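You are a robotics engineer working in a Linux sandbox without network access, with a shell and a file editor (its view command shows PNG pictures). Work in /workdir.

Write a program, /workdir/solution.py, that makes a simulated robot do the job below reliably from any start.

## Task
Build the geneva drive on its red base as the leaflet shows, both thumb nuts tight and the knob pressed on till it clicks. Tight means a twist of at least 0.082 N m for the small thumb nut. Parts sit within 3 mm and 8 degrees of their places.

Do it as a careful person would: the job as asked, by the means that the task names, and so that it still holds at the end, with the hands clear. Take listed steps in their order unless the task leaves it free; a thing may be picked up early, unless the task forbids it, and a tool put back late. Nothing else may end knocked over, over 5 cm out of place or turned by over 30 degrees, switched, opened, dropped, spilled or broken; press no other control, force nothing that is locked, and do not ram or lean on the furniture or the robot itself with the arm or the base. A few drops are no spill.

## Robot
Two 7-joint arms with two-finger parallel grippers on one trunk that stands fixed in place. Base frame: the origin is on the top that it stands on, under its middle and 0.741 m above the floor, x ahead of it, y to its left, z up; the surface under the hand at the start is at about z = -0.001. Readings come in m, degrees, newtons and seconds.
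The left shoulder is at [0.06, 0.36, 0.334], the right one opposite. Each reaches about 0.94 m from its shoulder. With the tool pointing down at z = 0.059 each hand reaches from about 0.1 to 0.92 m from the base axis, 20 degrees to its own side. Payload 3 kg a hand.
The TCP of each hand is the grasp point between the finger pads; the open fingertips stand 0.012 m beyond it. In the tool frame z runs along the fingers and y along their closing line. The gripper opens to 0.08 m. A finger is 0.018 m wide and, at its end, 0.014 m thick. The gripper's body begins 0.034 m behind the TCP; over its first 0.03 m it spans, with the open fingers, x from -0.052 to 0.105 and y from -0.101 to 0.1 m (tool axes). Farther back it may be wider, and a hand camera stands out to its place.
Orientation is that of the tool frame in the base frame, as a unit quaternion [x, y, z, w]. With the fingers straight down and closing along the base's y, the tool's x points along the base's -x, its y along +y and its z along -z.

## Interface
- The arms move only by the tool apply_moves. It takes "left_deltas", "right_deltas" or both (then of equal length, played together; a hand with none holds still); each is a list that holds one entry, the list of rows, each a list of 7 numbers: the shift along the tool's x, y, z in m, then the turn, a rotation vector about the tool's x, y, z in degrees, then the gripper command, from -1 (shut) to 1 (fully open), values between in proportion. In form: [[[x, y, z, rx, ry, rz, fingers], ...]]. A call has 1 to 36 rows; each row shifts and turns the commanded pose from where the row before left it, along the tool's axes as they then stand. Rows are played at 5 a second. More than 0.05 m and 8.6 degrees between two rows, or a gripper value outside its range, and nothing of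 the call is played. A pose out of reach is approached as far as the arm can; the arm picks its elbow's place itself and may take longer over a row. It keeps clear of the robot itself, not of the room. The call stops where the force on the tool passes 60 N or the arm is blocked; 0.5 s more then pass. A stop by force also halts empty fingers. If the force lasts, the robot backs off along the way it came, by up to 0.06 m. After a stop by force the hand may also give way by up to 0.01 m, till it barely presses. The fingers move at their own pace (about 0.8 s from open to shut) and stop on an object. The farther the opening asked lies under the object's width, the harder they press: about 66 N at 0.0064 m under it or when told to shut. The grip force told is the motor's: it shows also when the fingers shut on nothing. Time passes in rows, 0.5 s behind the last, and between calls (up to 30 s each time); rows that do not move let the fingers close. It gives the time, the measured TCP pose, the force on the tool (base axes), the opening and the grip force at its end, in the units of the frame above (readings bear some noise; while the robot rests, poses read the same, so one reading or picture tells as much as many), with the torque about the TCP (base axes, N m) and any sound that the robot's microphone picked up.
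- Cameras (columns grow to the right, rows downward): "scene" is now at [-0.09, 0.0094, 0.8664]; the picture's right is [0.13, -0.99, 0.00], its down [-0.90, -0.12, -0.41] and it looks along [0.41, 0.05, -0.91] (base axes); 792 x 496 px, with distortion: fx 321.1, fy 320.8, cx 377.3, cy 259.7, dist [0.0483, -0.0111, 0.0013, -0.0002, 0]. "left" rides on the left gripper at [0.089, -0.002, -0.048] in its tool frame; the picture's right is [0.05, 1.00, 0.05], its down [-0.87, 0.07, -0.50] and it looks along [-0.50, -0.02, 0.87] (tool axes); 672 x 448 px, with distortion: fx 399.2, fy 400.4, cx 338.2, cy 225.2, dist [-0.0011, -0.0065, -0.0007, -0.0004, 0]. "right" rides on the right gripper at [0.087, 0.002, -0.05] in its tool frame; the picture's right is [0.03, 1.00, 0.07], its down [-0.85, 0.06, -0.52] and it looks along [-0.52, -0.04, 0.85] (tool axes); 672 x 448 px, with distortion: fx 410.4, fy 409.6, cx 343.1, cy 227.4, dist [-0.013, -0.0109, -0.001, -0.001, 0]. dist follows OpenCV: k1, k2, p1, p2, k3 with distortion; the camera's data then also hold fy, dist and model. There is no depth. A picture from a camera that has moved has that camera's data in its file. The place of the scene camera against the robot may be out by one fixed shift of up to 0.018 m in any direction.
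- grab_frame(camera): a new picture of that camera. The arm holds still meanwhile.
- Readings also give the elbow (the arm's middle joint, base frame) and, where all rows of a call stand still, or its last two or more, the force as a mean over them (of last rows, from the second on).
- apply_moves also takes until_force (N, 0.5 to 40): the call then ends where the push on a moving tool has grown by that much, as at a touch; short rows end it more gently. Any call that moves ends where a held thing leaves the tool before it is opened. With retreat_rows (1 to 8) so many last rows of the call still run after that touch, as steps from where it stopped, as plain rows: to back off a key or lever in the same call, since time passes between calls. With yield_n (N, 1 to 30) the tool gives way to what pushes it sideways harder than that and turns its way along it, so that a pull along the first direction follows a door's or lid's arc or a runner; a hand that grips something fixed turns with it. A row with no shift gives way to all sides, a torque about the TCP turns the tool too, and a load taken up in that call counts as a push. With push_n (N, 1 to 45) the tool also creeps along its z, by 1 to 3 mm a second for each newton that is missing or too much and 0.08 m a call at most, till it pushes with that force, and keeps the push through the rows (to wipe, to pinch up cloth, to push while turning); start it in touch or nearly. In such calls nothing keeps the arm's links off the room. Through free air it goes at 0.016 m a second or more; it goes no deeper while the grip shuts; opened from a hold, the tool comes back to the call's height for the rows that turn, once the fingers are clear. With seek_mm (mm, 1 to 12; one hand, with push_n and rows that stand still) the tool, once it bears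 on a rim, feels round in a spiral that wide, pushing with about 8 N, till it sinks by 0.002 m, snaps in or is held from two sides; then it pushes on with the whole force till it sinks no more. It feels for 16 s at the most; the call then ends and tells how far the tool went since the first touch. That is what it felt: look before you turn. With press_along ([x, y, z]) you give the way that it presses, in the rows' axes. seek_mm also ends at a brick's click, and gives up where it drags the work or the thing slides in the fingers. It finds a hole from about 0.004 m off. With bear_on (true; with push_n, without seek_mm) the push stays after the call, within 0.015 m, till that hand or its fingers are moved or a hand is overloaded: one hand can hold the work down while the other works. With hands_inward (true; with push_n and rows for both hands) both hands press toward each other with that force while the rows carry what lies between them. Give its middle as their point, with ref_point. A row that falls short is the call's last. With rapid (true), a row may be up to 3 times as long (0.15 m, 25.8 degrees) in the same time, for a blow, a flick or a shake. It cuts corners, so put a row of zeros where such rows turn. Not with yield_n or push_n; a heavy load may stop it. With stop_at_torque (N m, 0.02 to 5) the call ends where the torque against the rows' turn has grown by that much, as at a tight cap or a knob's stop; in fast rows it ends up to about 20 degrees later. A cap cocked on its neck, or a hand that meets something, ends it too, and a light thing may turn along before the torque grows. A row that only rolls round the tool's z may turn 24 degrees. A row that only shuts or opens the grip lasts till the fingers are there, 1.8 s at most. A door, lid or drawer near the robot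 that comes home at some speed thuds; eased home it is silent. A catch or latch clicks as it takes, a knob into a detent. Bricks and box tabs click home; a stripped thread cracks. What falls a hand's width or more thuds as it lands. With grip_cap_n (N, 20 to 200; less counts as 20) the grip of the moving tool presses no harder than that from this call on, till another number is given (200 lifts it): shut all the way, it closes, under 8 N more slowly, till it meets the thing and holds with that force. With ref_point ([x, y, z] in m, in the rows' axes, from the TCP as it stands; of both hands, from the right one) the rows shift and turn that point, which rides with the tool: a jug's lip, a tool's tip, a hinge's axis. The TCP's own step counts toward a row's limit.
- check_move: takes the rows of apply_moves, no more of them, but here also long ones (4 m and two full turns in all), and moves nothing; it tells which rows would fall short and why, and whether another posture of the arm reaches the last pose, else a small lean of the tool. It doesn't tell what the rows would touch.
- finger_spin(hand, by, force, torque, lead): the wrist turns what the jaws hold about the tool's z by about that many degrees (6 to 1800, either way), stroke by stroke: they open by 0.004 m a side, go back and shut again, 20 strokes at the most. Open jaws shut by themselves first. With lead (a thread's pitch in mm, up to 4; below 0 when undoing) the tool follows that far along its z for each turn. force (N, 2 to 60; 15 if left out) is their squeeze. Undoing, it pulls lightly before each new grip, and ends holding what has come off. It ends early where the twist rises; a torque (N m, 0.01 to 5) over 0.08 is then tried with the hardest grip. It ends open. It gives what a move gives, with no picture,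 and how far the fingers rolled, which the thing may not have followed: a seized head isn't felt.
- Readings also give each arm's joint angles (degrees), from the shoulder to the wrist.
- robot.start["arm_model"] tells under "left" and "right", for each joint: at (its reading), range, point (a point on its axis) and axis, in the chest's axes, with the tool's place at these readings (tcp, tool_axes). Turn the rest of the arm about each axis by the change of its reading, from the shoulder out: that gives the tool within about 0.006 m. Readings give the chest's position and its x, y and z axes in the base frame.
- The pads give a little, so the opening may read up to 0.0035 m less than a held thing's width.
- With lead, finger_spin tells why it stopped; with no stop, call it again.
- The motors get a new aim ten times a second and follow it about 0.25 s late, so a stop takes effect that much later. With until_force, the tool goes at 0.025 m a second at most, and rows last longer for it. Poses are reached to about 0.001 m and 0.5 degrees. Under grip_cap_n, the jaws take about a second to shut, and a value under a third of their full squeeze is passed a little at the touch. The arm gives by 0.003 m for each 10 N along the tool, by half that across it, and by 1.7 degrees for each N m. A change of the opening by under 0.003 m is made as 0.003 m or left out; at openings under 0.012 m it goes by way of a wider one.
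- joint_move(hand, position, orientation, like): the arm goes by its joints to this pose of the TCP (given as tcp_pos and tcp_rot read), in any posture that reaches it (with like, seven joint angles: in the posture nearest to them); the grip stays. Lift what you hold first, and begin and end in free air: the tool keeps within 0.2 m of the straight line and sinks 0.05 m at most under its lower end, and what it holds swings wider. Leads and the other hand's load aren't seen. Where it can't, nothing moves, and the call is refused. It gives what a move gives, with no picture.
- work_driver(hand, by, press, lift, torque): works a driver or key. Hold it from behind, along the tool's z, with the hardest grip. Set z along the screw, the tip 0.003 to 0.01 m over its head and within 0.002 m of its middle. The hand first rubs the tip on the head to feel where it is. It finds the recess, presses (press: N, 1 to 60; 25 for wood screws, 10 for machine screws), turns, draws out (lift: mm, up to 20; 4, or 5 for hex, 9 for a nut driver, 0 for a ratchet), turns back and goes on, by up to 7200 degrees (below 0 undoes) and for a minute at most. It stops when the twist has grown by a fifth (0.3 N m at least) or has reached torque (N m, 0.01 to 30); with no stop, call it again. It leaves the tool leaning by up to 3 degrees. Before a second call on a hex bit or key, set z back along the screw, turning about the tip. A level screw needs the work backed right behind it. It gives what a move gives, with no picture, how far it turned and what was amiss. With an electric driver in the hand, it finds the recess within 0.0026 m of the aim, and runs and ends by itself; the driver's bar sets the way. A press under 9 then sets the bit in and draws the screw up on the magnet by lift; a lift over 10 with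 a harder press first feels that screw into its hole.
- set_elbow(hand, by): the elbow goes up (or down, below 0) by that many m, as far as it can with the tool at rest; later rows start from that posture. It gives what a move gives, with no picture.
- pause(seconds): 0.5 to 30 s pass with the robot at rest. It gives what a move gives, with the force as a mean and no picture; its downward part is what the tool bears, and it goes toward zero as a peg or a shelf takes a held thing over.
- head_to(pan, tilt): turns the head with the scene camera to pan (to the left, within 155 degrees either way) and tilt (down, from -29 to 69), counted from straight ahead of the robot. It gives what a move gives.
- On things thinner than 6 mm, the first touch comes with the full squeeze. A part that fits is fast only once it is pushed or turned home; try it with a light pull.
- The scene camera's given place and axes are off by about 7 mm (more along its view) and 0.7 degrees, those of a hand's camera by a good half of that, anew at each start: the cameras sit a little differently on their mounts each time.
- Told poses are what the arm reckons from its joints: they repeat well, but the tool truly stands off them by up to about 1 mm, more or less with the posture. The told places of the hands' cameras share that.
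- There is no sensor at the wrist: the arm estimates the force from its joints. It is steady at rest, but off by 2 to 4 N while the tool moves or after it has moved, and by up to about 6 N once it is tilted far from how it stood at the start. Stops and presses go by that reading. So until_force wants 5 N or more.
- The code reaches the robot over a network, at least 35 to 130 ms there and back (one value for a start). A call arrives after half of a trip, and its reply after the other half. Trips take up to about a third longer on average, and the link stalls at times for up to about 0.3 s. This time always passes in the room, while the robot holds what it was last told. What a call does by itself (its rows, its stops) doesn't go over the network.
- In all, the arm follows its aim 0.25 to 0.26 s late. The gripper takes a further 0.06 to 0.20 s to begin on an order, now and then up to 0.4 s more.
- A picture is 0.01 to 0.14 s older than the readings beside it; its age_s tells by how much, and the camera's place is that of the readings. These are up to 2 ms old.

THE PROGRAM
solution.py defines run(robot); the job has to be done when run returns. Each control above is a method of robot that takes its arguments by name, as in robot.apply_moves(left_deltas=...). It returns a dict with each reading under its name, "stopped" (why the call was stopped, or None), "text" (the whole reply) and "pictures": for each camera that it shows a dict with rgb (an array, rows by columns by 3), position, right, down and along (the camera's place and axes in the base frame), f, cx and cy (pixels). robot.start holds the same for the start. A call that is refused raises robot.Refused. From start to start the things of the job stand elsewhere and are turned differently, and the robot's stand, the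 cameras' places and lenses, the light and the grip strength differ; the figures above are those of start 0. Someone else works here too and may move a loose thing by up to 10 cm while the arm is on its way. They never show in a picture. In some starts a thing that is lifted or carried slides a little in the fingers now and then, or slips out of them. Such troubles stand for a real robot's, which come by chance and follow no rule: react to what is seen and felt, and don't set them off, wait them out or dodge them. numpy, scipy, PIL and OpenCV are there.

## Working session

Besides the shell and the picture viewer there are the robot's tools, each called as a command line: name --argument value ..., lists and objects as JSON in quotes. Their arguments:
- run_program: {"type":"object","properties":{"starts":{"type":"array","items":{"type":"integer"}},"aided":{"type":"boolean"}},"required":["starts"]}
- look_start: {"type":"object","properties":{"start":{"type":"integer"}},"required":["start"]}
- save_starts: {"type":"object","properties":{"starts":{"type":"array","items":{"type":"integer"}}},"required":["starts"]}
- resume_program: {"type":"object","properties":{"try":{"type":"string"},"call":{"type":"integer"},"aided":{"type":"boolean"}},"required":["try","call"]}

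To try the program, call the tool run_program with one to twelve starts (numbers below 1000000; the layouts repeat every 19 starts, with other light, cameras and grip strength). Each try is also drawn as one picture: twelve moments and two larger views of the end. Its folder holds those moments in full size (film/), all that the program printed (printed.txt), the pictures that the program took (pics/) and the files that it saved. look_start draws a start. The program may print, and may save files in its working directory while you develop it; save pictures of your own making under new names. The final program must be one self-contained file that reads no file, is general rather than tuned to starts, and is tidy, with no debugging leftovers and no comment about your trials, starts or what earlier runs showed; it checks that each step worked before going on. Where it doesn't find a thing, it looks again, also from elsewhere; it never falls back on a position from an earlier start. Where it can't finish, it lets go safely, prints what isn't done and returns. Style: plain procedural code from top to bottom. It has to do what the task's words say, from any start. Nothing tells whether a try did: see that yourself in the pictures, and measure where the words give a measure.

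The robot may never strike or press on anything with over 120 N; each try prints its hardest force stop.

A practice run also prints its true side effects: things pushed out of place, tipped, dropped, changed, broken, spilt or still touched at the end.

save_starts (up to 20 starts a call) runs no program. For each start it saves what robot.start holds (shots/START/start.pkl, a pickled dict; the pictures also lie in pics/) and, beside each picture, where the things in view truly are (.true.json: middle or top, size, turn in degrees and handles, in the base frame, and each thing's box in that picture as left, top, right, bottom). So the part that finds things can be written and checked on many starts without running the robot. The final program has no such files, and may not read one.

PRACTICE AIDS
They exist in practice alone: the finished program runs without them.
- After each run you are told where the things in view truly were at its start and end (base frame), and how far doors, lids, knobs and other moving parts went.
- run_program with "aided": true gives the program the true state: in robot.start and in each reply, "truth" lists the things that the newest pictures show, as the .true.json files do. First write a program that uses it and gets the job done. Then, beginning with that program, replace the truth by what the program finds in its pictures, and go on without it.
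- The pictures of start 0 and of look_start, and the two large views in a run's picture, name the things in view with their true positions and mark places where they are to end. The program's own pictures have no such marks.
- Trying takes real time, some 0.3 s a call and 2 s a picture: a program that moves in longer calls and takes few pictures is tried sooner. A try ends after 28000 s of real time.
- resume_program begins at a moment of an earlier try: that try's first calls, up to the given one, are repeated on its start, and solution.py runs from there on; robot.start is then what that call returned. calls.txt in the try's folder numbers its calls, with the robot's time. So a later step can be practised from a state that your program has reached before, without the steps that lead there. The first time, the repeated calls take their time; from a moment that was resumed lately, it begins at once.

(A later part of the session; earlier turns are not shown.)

```bash
cd /workdir && cat src/30_fit.py src/40_room.py src/50_arm.py
```

```text
# ---------------------------------------------------------------- fitting shapes to pictures

def drawn_edges(shape, T, view, index):
    """Pixels of edge points, the unit normals there and the pixel length that each stands for."""
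    points = carried(T, shape.points[index])
    pixels = project(view, points)
    along = project(view, points + shape.directions[index] @ T[:3, :3].T * shape.spacing) - pixels
    return pixels, unit(along[:, ::-1] * [1, -1]), length(along)


def slopes_of(view):
    """Change of the three colours per pixel, to the right and downward."""
    if not hasattr(view, 'slopes'):
        mix = np.float32([[0.33, 0.34, 0.33], [1.2, -1.2, 0], [0.4, 0.4, -0.8]])
        smooth = cv2.GaussianBlur(view.rgb, (0, 0), 0.8) @ mix.T
        view.slopes = [cv2.Sobel(smooth, -1, 1 - k, k, scale=1 / 8) for k in (0, 1)]
        view.brightness = cv2.blur(smooth[..., 0], (7, 7))
        view.grain = max(0.25, float(np.median(length(view.slopes[0][::4, ::4]))))
    return view.slopes


def nearest_lines(view, pixels, normals, reach):
    """How far along each normal the likeliest line in the picture lies, and how clear it is (0 to 1)."""
    step = 0.5 if reach < 5 else 1.0
    offsets = np.arange(-np.ceil(reach / step) - 1, np.ceil(reach / step) + 2) * step
    spots = pixels[:, None] + normals[:, None] * offsets[:, None]
    du, dv = (sample(slope, spots) for slope in slopes_of(view))
    nu, nv = np.float32(normals.T[:, :, None, None])
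    across, along = length(du * nu + dv * nv), length(du * nv - dv * nu)[:, 1:-1]
    before, here, after = across[:, :-2], across[:, 1:-1], across[:, 2:]
    faint = 1.5 * view.grain + 0.015 * sample(view.brightness, pixels[:, None])
    clear = here ** 2 / (here ** 2 + faint ** 2 + 6 * along ** 2) * ((here >= before) & (here > after))
    rank = clear * (here / faint) ** 0.25 * np.exp(-(offsets[1:-1] / reach) ** 2)
    best = np.arange(len(pixels)), rank.argmax(1)
    fine = (after[best] - before[best]) / np.maximum(2 * (2 * here[best] - before[best] - after[best]), 1e-6)
    return offsets[1:-1][best[1]] + np.clip(fine, -0.5, 0.5) * step, clear[best]


def matches(shape, T, view, reach):
    """Edge points of a shape at T, each with the line in the view that it should lie on."""
    index = seen_edges(shape, T, view)
    pixels, normals, spans = drawn_edges(shape, T, view, index)
    points = carried(T, shape.points[index])
    keep = in_picture(view, pixels, 3) & ~behind_fingers(view, points)
    for other, place in view.others:
        back = inverse(place)
        apart = length(carried(back @ T, shape.middle) - other.middle) - shape.radius - other.radius
        if other is not shape and apart < 0.03:
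            keep[keep] = ~hidden_by(other, carried(back, points[keep] + MM * UP), carried(back, view.pose[:3, 3]))
    if not keep.any():
        keep[:1], spans = True, 0 * spans
    offsets, clear = nearest_lines(view, pixels[keep], normals[keep], reach)
    return SimpleNamespace(points=shape.points[index[keep]], normals=normals[keep], offsets=offsets, clear=clear,
                           targets=pixels[keep] + normals[keep] * offsets[:, None], spans=spans[keep])


def behind_fingers(view, points):
    """Which points the fingers of the camera's own hand hide."""
    points = carried(inverse(view.tool), points)
    toward = carried(inverse(view.tool), view.pose[:3, 3]) - points
    share = (np.linspace(-0.0105, 0.0105, 6) - points[:, :1]) / np.maximum(toward[:, :1], 1e-6)
    y, z = (points[:, k:k + 1] + share * toward[:, k:k + 1] for k in (1, 2))
    out = np.abs(y) - view.gap / 2
    return ((share > -0.03) & (z < 0.0135) & (out > -0.001 + np.clip(-z - 0.01, 0, 0.012))
            & (out < 0.016 + np.clip(-z - 0.005, 0, 0.013))).any(1)


def misses(found, T, view):
    return ((project(view, carried(T, found.points)) - found.targets) * found.normals).sum(1)


def adjust(views, place, spreads, reaches):
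    """Finds the numbers for which the shapes and poses from place(numbers, view) lie on the views' lines.

    The numbers start at zero and are expected to stay within about their spreads.
    """
    spreads = np.asarray(spreads, float)
    numbers = np.zeros(len(spreads))
    for reach in reaches:
        found = [[matches(shape, T, view, reach) for shape, T in place(numbers, view)] for view in views]

        def errors(values):
            return np.concatenate([misses(f, T, view) for view, some in zip(views, found)
                                   for f, (_, T) in zip(some, place(values, view))])

        error = errors(numbers)
        slope = np.stack([(errors(numbers + step) - error) / 1e-5 for step in np.eye(len(spreads)) * 1e-5], 1)
        trust = np.concatenate([f.clear ** 2 * f.spans / 10 for some in found for f in some])
        change = np.zeros(len(spreads))
        for width in (0.6, 0.4, 0.3):
            weight = trust / (1 + ((error + slope @ change) / (width * reach)) ** 2) ** 2 / (0.3 * reach) ** 2
            change = -np.linalg.solve(slope.T * weight @ slope + np.diag(spreads ** -2),
                                      slope.T @ (weight * error) + numbers / spreads ** 2)
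        numbers = numbers + change
    return numbers


def support(shape, T, view):
    """Pixel length of the shape's edges that lie on lines of the view, and of all that should show.

    Edges count in full only if they are confirmed in every direction, so one straight line proves nothing.
    """
    found = matches(shape, T, view, 2)
    good = found.clear * np.exp(-(found.offsets / 1.3) ** 2)
    confirmed, expected = (np.linalg.det(found.normals.T * (found.spans * w) @ found.normals) for w in (good, 1))
    return np.array([np.sqrt(max(confirmed, 0) / max(expected, 1)), 1]) * found.spans.sum()


def agreement(shape, T, views):
    """The share of a shape's edges that the views confirm."""
    confirmed, expected = sum(support(shape, T, view) for view in views)
    return confirmed / (expected + 10)


def freedom(slide=0.0, rise=0.0, tip=0.0, swing=0.0):
    """Spreads for a fit: level and upward in metres, tipping and swinging round in degrees."""
    return np.r_[slide, slide, rise, np.radians([tip, tip, swing])] + 1e-6


def refine(shape, T, views, spreads, reaches=(6, 4, 3, 2, 2), frame=None):
    """The pose near T that fits the views best. Spreads count in a frame, by default a level one at its middle."""
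    frame = pose(carried(T, shape.middle)) if frame is None else frame
    within = inverse(frame) @ T
    numbers = adjust(views, lambda step, _: [(shape, frame @ nudge(step) @ within)], spreads, reaches)
    return frame @ nudge(numbers) @ within
# ---------------------------------------------------------------- the room, from the scene camera

LEAFLET_HALF_WIDTH, LEAFLET_HEIGHT, LEAFLET_LEAN = 0.21, 0.265, 0.139
WALL_DOUBT = 0.045  # the scene camera may show a wall this much too far off


def grey_of(view):
    """The camera's colour cast: the commonest hue of the bright pixels (robot, walls, paper)."""
    hues = hue_of(view.tone)[(view.rgb.max(2) < 245) & (view.rgb.min(2) > 50)]
    grey = np.median(hues, 0)
    for _ in range(6):
        off = length(hues - grey)
        grey = np.median(hues[off <= max(0.06, np.percentile(off, 5))], 0)
    return grey


def rectangle_pose(points):
    """Pose of the smallest rectangle round level points, with x along its longer side."""
    middle, (a, b), angle = cv2.minAreaRect(np.float32(points[:, :2] / MM))
    return pose([middle[0] * MM, middle[1] * MM, world.table], turn(2, angle + 90 * (b > a)))


def find_leaflet(view):
    """Pose of the middle of the leaflet's lower edge, with x toward its back."""
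    across = np.linspace(-0.95, 0.95, 12)[:, None] * [0, LEAFLET_HALF_WIDTH, 0]
    slope, side = np.array([LEAFLET_LEAN, 0, LEAFLET_HEIGHT]), np.array([0, LEAFLET_HALF_WIDTH, 0])
    upward = np.linspace(0.05, 0.95, 9)[:, None] * slope
    rim = np.concatenate([across, across + slope, upward + side, upward - side])
    outward = np.repeat(unit(np.array([-slope, slope, side, -side])), [12, 12, 9, 9], 0)
    paper = cv2.morphologyEx(view.tone[..., 2], cv2.MORPH_CLOSE, np.ones((7, 7)))

    def contrast(places, yaw, gap):
        inner, outer = (sample(paper, project(view, places[:, None] + (rim + s * outward) @ turn(2, yaw).T))
                        for s in (-gap, gap))
        return np.tanh((inner - outer) / 0.15).mean(1)

    places = level_grid(np.arange(0.3, 0.7, 0.012), np.arange(-0.4, 0.4, 0.012), world.table).reshape(-1, 3)
    yaws = np.arange(-60, 61, 3.0)
    scores = np.array([contrast(places, yaw, 0.012) for yaw in yaws])
    i, j = np.unravel_index(scores.argmax(), scores.shape)
    places = places[j] + level_grid(*[np.arange(-0.015, 0.015, 0.003)] * 2, 0).reshape(-1, 3)
    yaws = yaws[i] + np.arange(-3, 4)
    scores = np.array([contrast(places, yaw, 0.007) for yaw in yaws])
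    i, j = np.unravel_index(scores.argmax(), scores.shape)
    return pose(places[j], turn(2, yaws[i])), scores.max()


def find_walls(grid, wood):
    """The walls along the table's far and right edges, each as (outward normal, distance)."""
    rim = grid[wood & ~ndimage.binary_erosion(wood)]
    inside = grid[wood][::5]
    best, most = None, -1
    for yaw in np.arange(-44, 45):
        normals = np.array([[1, 0, 0], [0, -1, 0]]) @ turn(2, yaw).T
        distances = np.percentile(inside @ normals.T, 99.6, axis=0)
        along = (np.abs(rim @ normals.T - distances) < 0.008).sum()
        if along > most:
            best, most = list(zip(normals, distances - WALL_DOUBT)), along
    return best


def read_room(view):
    """Finds the leaflet, the walls, the two boards and the base. Tells whether all were seen."""
    cell = 0.004
    grid = level_grid(np.arange(-0.3, 1.1, cell), np.arange(-1.0, 1.0, cell), world.table + 0.006)
    pixels = project(view, grid)
    tone = sample(cv2.GaussianBlur(view.tone, (0, 0), 1.0), pixels)
    hue = hue_of(tone) - grey_of(view)
    world.leaflet, clearness = find_leaflet(view)
    local = carried(inverse(world.leaflet), grid)
    ahead = ((grid[..., 0] > 0) & (grid[..., 0] < 0.65) & (np.abs(grid[..., 1]) < 0.6)
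             & ((local[..., 0] < 0) | (np.abs(local[..., 1]) > LEAFLET_HALF_WIDTH)))
    green, red = ahead & (hue[..., 0] < -0.09), ahead & (hue[..., 0] > 0.33)
    bare = ahead & ~green & ~red & (np.abs(grid[..., 1]) < 0.25)
    world.wood = np.median(hue[bare], 0)
    wood = (length(hue - world.wood) < 0.5 * length(world.wood)) & in_picture(view, pixels)
    wood &= tone[..., 1] > np.median(tone[bare, 1]) - 0.6
    wood &= (local[..., 0] < 0) | (np.abs(local[..., 1]) > LEAFLET_HALF_WIDTH)
    world.walls = find_walls(grid, np.any(patches(ndimage.binary_opening(wood, iterations=2), 1500), 0))
    boards, bases = (patches(ndimage.binary_opening(mask, iterations=2), area / cell ** 2)
                     for mask, area in ((green, 0.015), (red, 0.012)))
    world.boards = [rectangle_pose(grid[patch]) for patch in boards[:2]]
    if bases:
        world.base = rectangle_pose(grid[bases[0]])
    return bool(bases) and len(boards) >= 2 and clearness > 0.4
# ---------------------------------------------------------------- the arms: postures and free room

# Each link as (offset, length, twist), from the shoulder to the wrist.
LINKS = [(0, 0, -90), (0, 0.316, 90), (0.0825, 0, 90), (-0.0825, 0.384, -90), (0, 0, 90), (0.088, 0, 90)]
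WRIST_TO_TCP = 0.207
SHOULDER = {'left': np.array([0.06, 0.36, 0.334]), 'right': np.array([0.06, -0.36, 0.334])}
JOINT_SIGN = {'left': np.array([-1, 1, -1, -1, -1, -1, -1]), 'right': np.array([1, 1, 1, -1, 1, -1, 1])}
JOINT_ZERO = np.array([0, 0, 0, 0, 0, 180, 180])
JOINT_RANGE = np.array([[-164, 164], [-99, 99], [-164, 164], [6, 174], [-164, 164], [-33, 179], [-209, 119]])
# Balls that cover an arm, as (link, x, y, z, radius); link 7 is the tool.
BALLS = np.array([
    (1, 0, 0, 0.06, 0.062), (1, 0, 0, -0.06, 0.062), (2, 0, 0, -0.2, 0.06), (2, 0, 0, -0.1, 0.06),
    (3, 0, 0, 0.05, 0.062), (3, 0, 0, -0.05, 0.062), (4, 0, 0, -0.29, 0.06), (4, 0, 0, -0.2, 0.06),
    (4, 0, 0.05, -0.1, 0.055), (4, 0, -0.05, -0.1, 0.055), (4, 0, 0.07, 0, 0.055), (4, 0, -0.07, 0, 0.055),
    (6, 0, 0, -0.04, 0.05), (6, 0, 0, 0.02, 0.05), (6, 0, 0, 0.08, 0.052),
    (7, 0, 0.08, -0.055, 0.032), (7, 0, -0.08, -0.055, 0.032), (7, 0, 0.08, -0.085, 0.032),
    (7, 0, -0.08, -0.085, 0.032), (7, -0.015, 0, -0.07, 0.047), (7, 0.085, 0, -0.06, 0.034),
    (7, 0, 0.035, -0.012, 0.024), (7, 0, -0.035, -0.012, 0.024)])
UPPER_ARM, FROM_ELBOW, FROM_WRIST, GRIPPER = slice(0, 4), slice(4, None), slice(10, None), slice(15, None)
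ARM_MARGIN, PEDESTAL_MARGIN = 0.029, 0.01  # the robot refuses to come nearer to itself
CLUTTER_HEIGHT, MODEL_HEIGHT = 0.062, 0.105
CEILING = 0.88  # with the wrist higher than this the robot may swing the elbow anywhere


def link_frames(hand, joints):
    """Position and axes of every link and, last, of the tool, for one posture or many."""
    q = np.asarray(joints, float) * JOINT_SIGN[hand] + JOINT_ZERO
    R = turn(2, q[..., 0])
    p = np.broadcast_to(SHOULDER[hand], R.shape[:-1])
    frames = [(p, R)]
    for i, (offset, reach, twist) in enumerate(LINKS, 1):
        p = p + offset * R[..., 0]
        R = R @ turn(0, twist) @ turn(2, q[..., i])
        p = p + reach * R[..., 2]
        frames.append((p, R))
    return frames + [(p + WRIST_TO_TCP * R[..., 2], R)]


def postures(hand, T):
    """All postures that reach a tool pose, in steps of the last joint."""
    q7 = np.arange(*JOINT_RANGE[6], 2.0) * JOINT_SIGN[hand][6] + JOINT_ZERO[6]
    (_, upper, _), (elbow, _, _), (_, fore, _), _, (wrist_offset, _, _) = LINKS[1:]
    R6 = T[:3, :3] @ turn(2, -q7) @ turn(0, -90)
    wrist = T[:3, 3] - WRIST_TO_TCP * T[:3, 2] - wrist_offset * R6[:, :, 0]
    s6 = np.einsum('nij,ni->nj', R6, SHOULDER[hand] - wrist)  # the shoulder as link 6 sees it
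    a, b = np.hypot(upper, elbow), np.hypot(fore, elbow)
    found = []
    with np.errstate(invalid='ignore'):
        bend = np.arccos((a * a + b * b - (s6 ** 2).sum(1)) / (2 * a * b))
        q4 = np.degrees(bend - np.arctan2(elbow, upper) - np.arctan2(elbow, fore)) - 180
        R34 = turn(0, 90) @ turn(2, q4)
        s4 = np.einsum('nij,i->nj', R34, [-elbow, 0, -upper]) - [-elbow, fore, 0]
        for side in (1, -1):
            q6 = np.degrees(np.arctan2(s6[:, 0], s6[:, 1]) + side * np.arccos(s4[:, 1] / length(s6[:, :2])))
            R56 = turn(0, 90) @ turn(2, q6)
            s5 = np.einsum('nij,nj->ni', R56, s6)
            q5 = np.degrees(np.arctan2(0, s4[:, 0]) - np.arctan2(s5[:, 1], s5[:, 0]))
            R3 = R6 @ np.swapaxes(R34 @ turn(0, -90) @ turn(2, q5) @ R56, 1, 2)
            for flip in (1, -1):
                q1 = np.degrees(np.arctan2(flip * R3[:, 1, 2], flip * R3[:, 0, 2]))
                q2 = flip * np.degrees(np.arccos(np.clip(R3[:, 2, 2], -1, 1)))
                q3 = np.degrees(np.arctan2(flip * R3[:, 2, 1], -flip * R3[:, 2, 0]))
                found.append(np.stack([q1, q2, q3, q4, q5, q6, q7], 1))
        middle = JOINT_RANGE.mean(1)
        q = wrapped((np.concatenate(found) - JOINT_ZERO) * JOINT_SIGN[hand] - middle) + middle
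        return q[((q > JOINT_RANGE[:, 0] + 2) & (q < JOINT_RANGE[:, 1] - 2)).all(1) & (q[:, 3] > 36)]


def ball_places(hand, joints):
    frames = link_frames(hand, joints)
    return np.stack([frames[int(ball[0])][0] + frames[int(ball[0])][1] @ ball[1:4] for ball in BALLS], -2)


def room_gap(points):
    """Distance of points from the walls, the leaflet, the trunk and the ceiling."""
    x, y, z = np.moveaxis(carried(inverse(world.leaflet), points), -1, 0)
    before = (z * LEAFLET_LEAN - x * LEAFLET_HEIGHT) / np.hypot(LEAFLET_LEAN, LEAFLET_HEIGHT)
    beside = np.abs(y) - LEAFLET_HALF_WIDTH
    off = np.maximum(before, z - LEAFLET_HEIGHT)
    gap = np.where((off > 0) & (beside > 0), np.hypot(off, beside), np.maximum(off, beside))
    for normal, distance in world.walls:
        gap = np.minimum(gap, distance - points @ normal)
    return np.min([gap, length(points[..., :2]) - 0.06, CEILING - points[..., 2]], 0)


def pedestal_gap(points):
    """Distance of points from the columns under the two shoulders."""
    radius = np.interp(points[..., 2], [0.13, 0.22, 0.4, 0.6], [0.085, 0.07, 0.07, -0.1])
    return np.minimum(*[length(points[..., :2] - SHOULDER[hand][:2]) for hand in HANDS]) - radius


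def headroom(balls, radii):
    """How far balls are above the height of the loose parts and of the model."""
    low = balls[..., 2] - radii - world.table
    aside = length(balls[..., :2] - world.base[:2, 3]) - radii - 0.1
    return np.minimum(low - CLUTTER_HEIGHT, np.maximum(low - MODEL_HEIGHT, aside))


def load_of(hand):
    """Points of the part that a hand holds, in its tool frame; the TCP alone if it is empty."""
    held = world.held
    return carried(held.pose, held.shape.corners[::6]) if held and held.hand == hand else np.zeros((1, 3))


def arm_gaps(hand, joints, other_joints, travelling):
    """Distances of an arm from the room, the robot and the parts, for many postures.

    Only a travelling hand has to keep above the parts, and so has its load.
    """
    balls, radii = ball_places(hand, joints), BALLS[:, 4]
    others = ball_places(other_hand(hand), other_joints)
    outer, outer_radii, wide = balls[:, FROM_WRIST], radii[FROM_WRIST], radii + ARM_MARGIN
    gaps = [
        (room_gap(balls[:, FROM_ELBOW]) - radii[FROM_ELBOW]).min(1),
        (pedestal_gap(outer) - outer_radii).min(1) - PEDESTAL_MARGIN,
        (length(outer[:, :, None] - balls[:, None, UPPER_ARM]) - outer_radii[:, None] - wide[UPPER_ARM]).min((1, 2)),
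        (length(balls[:, FROM_ELBOW, None] - others) - radii[FROM_ELBOW, None] - wide).min((1, 2)),
        headroom(balls, radii)[:, :None if travelling else GRIPPER.start].min(1) + 0.012]
    if travelling:
        p, R = link_frames(hand, joints)[-1]
        load = p[:, None] + load_of(hand) @ np.swapaxes(R, 1, 2)
        gaps.append(np.min([headroom(load, 0.01) + 0.022, room_gap(load), pedestal_gap(load)], (0, 2)))
    return np.array(gaps)


def best_posture(hand, T, near, pull=0.01, travelling=False, roll=0):
    """The easiest free posture for a tool pose and what it costs, or (None, inf).

    From that posture the last joint can roll the tool on by so many degrees.
    """
    rolled = np.r_[np.zeros(6), roll * JOINT_SIGN[hand][6]]
    q = postures(hand, T)
    spare = np.min([np.minimum(v - JOINT_RANGE[:, 0], JOINT_RANGE[:, 1] - v) for v in (q, q + rolled)], 0)
    cost = (np.clip([25, 20, 25, 10, 25, 25, 30] - spare, 0, None) ** 2).sum(1) / 150
    cost += np.clip(65 - q[:, 3], 0, None) ** 2 / 300 + np.abs(q[:, 2]) / 80 + (q[:, 4] / 90) ** 2
    cost += pull * length(q - near) + np.where(spare[:, 6] > 2, 0, np.inf)
    for failed in world.failed_postures[hand]:
        cost += np.clip(40 - length(q - failed), 0, None) / 4
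    order = np.argsort(cost)[:90]
    for some in (order[:6], order[6::2]):
        if len(some):
            gap = np.min([arm_gaps(hand, q[some] + share * rolled, world.parked[other_hand(hand)], travelling)
                          for share in np.linspace(0, 1, roll // 30 + 1)], (0, 1))
            total = np.where(gap > 0.01, cost[some] + np.clip(0.025 - gap, 0, None) * 130, np.inf)
            if np.isfinite(total.min()):
                return q[some][total.argmin()], total.min()
    return None, np.inf


def parking_postures(hand):
    """Postures high up and folded back, out of the other arm's way and clear of the walls; the best first."""
    q = np.array([[swing, lean, 0, bend, 0, 180 - lean - bend, swing - 45] for swing in range(-30, 31, 10)
                  for lean, bend in ((-25, 120), (-25, 135), (-40, 120), (-40, 135), (-55, 135), (-55, 150))], float)
    balls = ball_places(hand, q)
    gap = (room_gap(balls[:, FROM_ELBOW]) - BALLS[FROM_ELBOW, 4]).min(1)
    tcp = balls[:, -2:].mean(1)
    return q[np.argsort(-20 * np.minimum(gap, 0.05) - np.abs(tcp[:, 1]) - 2 * np.minimum(tcp[:, 2], 0.52))]


def way_to(hand, goal, detour):
    """Postures through which the arm gets to the goal without touching anything."""
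    start, other = joints_of(hand), joints_of(other_hand(hand))
    needed = np.minimum([0.025, 0.01, 0.01, 0.01, 0.01, 0.01], arm_gaps(hand, np.array([start, goal]), other, True).min(1) - 0.002)

    def free(a, b):
        steps = np.linspace(a, b, int(np.abs(b - a).max() / 3) + 3)
        return (arm_gaps(hand, steps, other, True).min(1) >= needed).all()

    if not detour and free(start, goal):
        return [goal]
    for spread in (5, 10, 20, 35, 50):
        for _ in range(60):
            swerve = world.random.normal(0, spread, 7) * [1, 1, 1, 1, 1, 1, 0.5]
            stops = [np.clip(start + share * (goal - start) + swerve, JOINT_RANGE[:, 0] + 5, JOINT_RANGE[:, 1] - 5)
                     for share in (0.15, 0.85)]
            if free(start, stops[0]) and free(stops[1], goal) and free(*stops):
                return stops + [goal]
    raise Trouble(f'the {hand} arm finds no free way')


def clear_above(T, load):
    """The tool pose straight above T from which the hand can travel with these points as its load."""
    room = min(headroom(carried(T, BALLS[GRIPPER, 1:4]), BALLS[GRIPPER, 4] + 0.012).min(),
               headroom(carried(T, load), 0.02).min() + 0.008)
    return T if room > -MM else clear_above(shifted(T, -room * UP), load)


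# ---------------------------------------------------------------- the arms: moving and looking

def other_hand(hand):
    return 'right' if hand == 'left' else 'left'


def command(name, **arguments):
    """Calls one of the robot's controls and keeps its readings."""
    try:
        world.reading = getattr(world.robot, name)(**arguments)
    except world.robot.Refused as refusal:
        raise Trouble(f'{name} was refused: {refusal}') from None
    world.heard |= any(sound in str(world.reading.get('heard')) for sound in ('snap', 'click'))
    held = world.held
    if held and gap_of(held.hand) < 0.4 * held.width:
        world.held, world.last_seen = None, tool_of(held.hand)[:3, 3]
        world.aim[held.hand] = tool_of(held.hand)
        raise Slipped(f'the {held.kind} slipped out of the fingers')
    return world.reading


def joints_of(hand):
    return np.array(world.reading[hand + '_joint angles'])


def tool_of(hand):
    return pose(world.reading[hand + '_tcp_pos'], Rotation.from_quat(world.reading[hand + '_tcp_rot']).as_matrix())


def gap_of(hand):
    return world.reading[hand + '_finger_gap']


def pointing_down(yaw, tilt=0.0):
    """Tool axes with the camera behind the hand as seen along yaw; a positive tilt raises the camera."""
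    return turn(2, yaw) @ turn(1, 180 + tilt)


def play(hand, rows, **options):
    """Plays rows of shifts and turns with the opening that the fingers were last given."""
    fingers = float(np.clip(world.opening[hand] / 0.04 - 1, -1, 1))
    return command('apply_moves', **{hand + '_deltas': [[[*map(float, row), fingers] for row in rows]]}, **options)


def go_straight(hand, T, step=0.03, **options):
    """Moves the tool in a line. Tells whether it got there without being stopped."""
    start = world.aim[hand]
    shift, twist = T[:3, 3] - start[:3, 3], rotation_vector(start[:3, :3].T @ T[:3, :3])
    count = min(36, int(max(length(shift) / step, np.degrees(length(twist)) / 7)) + 1)
    rows = [[*(shift / count) @ (start @ nudge(np.r_[0, 0, 0, twist * i / count]))[:3, :3], *np.degrees(twist) / count]
            for i in range(count)]
    stopped = play(hand, rows, **options)['stopped']
    share = np.clip((tool_of(hand)[:3, 3] - start[:3, 3]) @ shift / max(shift @ shift, 1e-9), 0, 1) if stopped else 1
    world.aim[hand] = shifted(start @ nudge(np.r_[0, 0, 0, twist * share]), shift * share)
    if 'measured one' in world.reading['text'] or length(world.aim[hand][:3, 3] - tool_of(hand)[:3, 3]) > 0.008:
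        world.aim[hand] = tool_of(hand)
        return False
    return not stopped


def set_fingers(hand, opening):
    world.opening[hand] = opening
    play(hand, np.zeros((2, 6)))


def rise(hand):
    """Lifts the tool straight up till it and its load are clear of all parts."""
    T = clear_above(world.aim[hand], load_of(hand))
    if T[2, 3] - world.aim[hand][2, 3] > 0.014:
        go_straight(hand, T, step=0.015)


def follow(hand, stops):
    """Moves the arm by its joints through postures, in legs short enough to stay on the checked way."""
    for stop in stops:
        start = joints_of(hand)
        legs = int((np.abs(stop - start) / [70, 50, 70, 50, 50, 50, 400]).max()) + 1
        for q in np.linspace(start, stop, legs + 1)[1:]:
            p, R = link_frames(hand, q)[-1]
            reply = command('joint_move', hand=hand, position=p.tolist(), like=q.tolist(),
                            orientation=Rotation.from_matrix(R).as_quat().tolist())
            world.aim[hand] = tool_of(hand) if reply['stopped'] else pose(p, R)
            if reply['stopped']:
                raise Trouble(f"the {hand} arm was stopped: {reply['stopped']}")


def travel(hand, goal):
    """Takes the arm to a posture in free air, by another way if one fails. Tells whether it got there."""
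    rise(hand)
    for attempt in range(4):
        try:
            follow(hand, way_to(hand, goal, detour=attempt > 0))
            return True
        except Slipped:
            raise
        except Trouble as trouble:
            print(trouble)
    world.failed_postures[hand].append(goal)
    return False


def is_parked(hand):
    return length(tool_of(hand)[:3, 3] - link_frames(hand, world.parked[hand])[-1][0]) < 0.02


def park(hand):
    if is_parked(hand) or travel(hand, world.parked[hand]):
        return
    for posture in parking_postures(hand)[1:6]:
        if travel(hand, posture):
            world.parked[hand] = posture
            return
    raise Trouble(f'the {hand} arm cannot be parked')


def go_to(hand, posture):
    """Parks the other arm and brings this one to a posture."""
    park(other_hand(hand))
    if not travel(hand, posture):
        raise Trouble(f'the {hand} arm does not get there')


def look(hand):
    """A new view from a hand's camera, with the camera's place corrected."""
    view = make_view(world.robot.grab_frame(camera=hand)['pictures'][hand])
    view.hand, view.gap = hand, gap_of(hand)
    view.tool = view.told @ inverse(world.mount[hand])
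    view.pose = view.told @ world.mount_error[hand]
    return view


def viewing_pose(hand, target, distance, R):
    """Tool pose with these axes at which the target is in the middle of the picture."""
    camera = world.mount[hand] @ world.mount_error[hand]
    return pose(target - R @ (camera[:3, 3] + distance * camera[:3, 2]), R)


def view_of(target, distance, tilts, hands=HANDS, yaws=range(0, 360, 20), unlike=None):
    """Looks at a target from the easiest posture, preferring the first tilts; from farther off if need be.

    With unlike, it looks from another direction than that view. Gives None if no camera gets there.
    """
    choices = []
    trials = sorted((1.5 * rank + 40 * more, tilt, distance + more)
                    for rank, tilt in enumerate(tilts) for more in (0, 0.05, 0.1))
    for penalty, tilt, away in trials:
        if choices and min(choice[0] for choice in choices) < penalty + 1.5:
            break
        for hand in hands:
            for yaw in yaws:
                T = viewing_pose(hand, target, away, pointing_down(yaw, tilt))
                sight = np.linspace((T @ world.mount[hand])[:3, 3], target, 8, endpoint=False)
                same = unlike and angle_between(sight[0] - target, unlike.pose[:3, 3] - target) < 22
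                if not same and min(pedestal_gap(sight).min(), room_gap(sight).min()) > 0:
                    posture, cost = best_posture(hand, T, joints_of(hand), travelling=True)
                    if posture is not None:
                        choices.append((cost + penalty + (not is_parked(other_hand(hand))), hand, posture))
    for _, hand, posture in sorted(choices, key=lambda choice: choice[0])[:6:2]:
        park(other_hand(hand))
        if travel(hand, posture):
            return look(hand)
    return None
```

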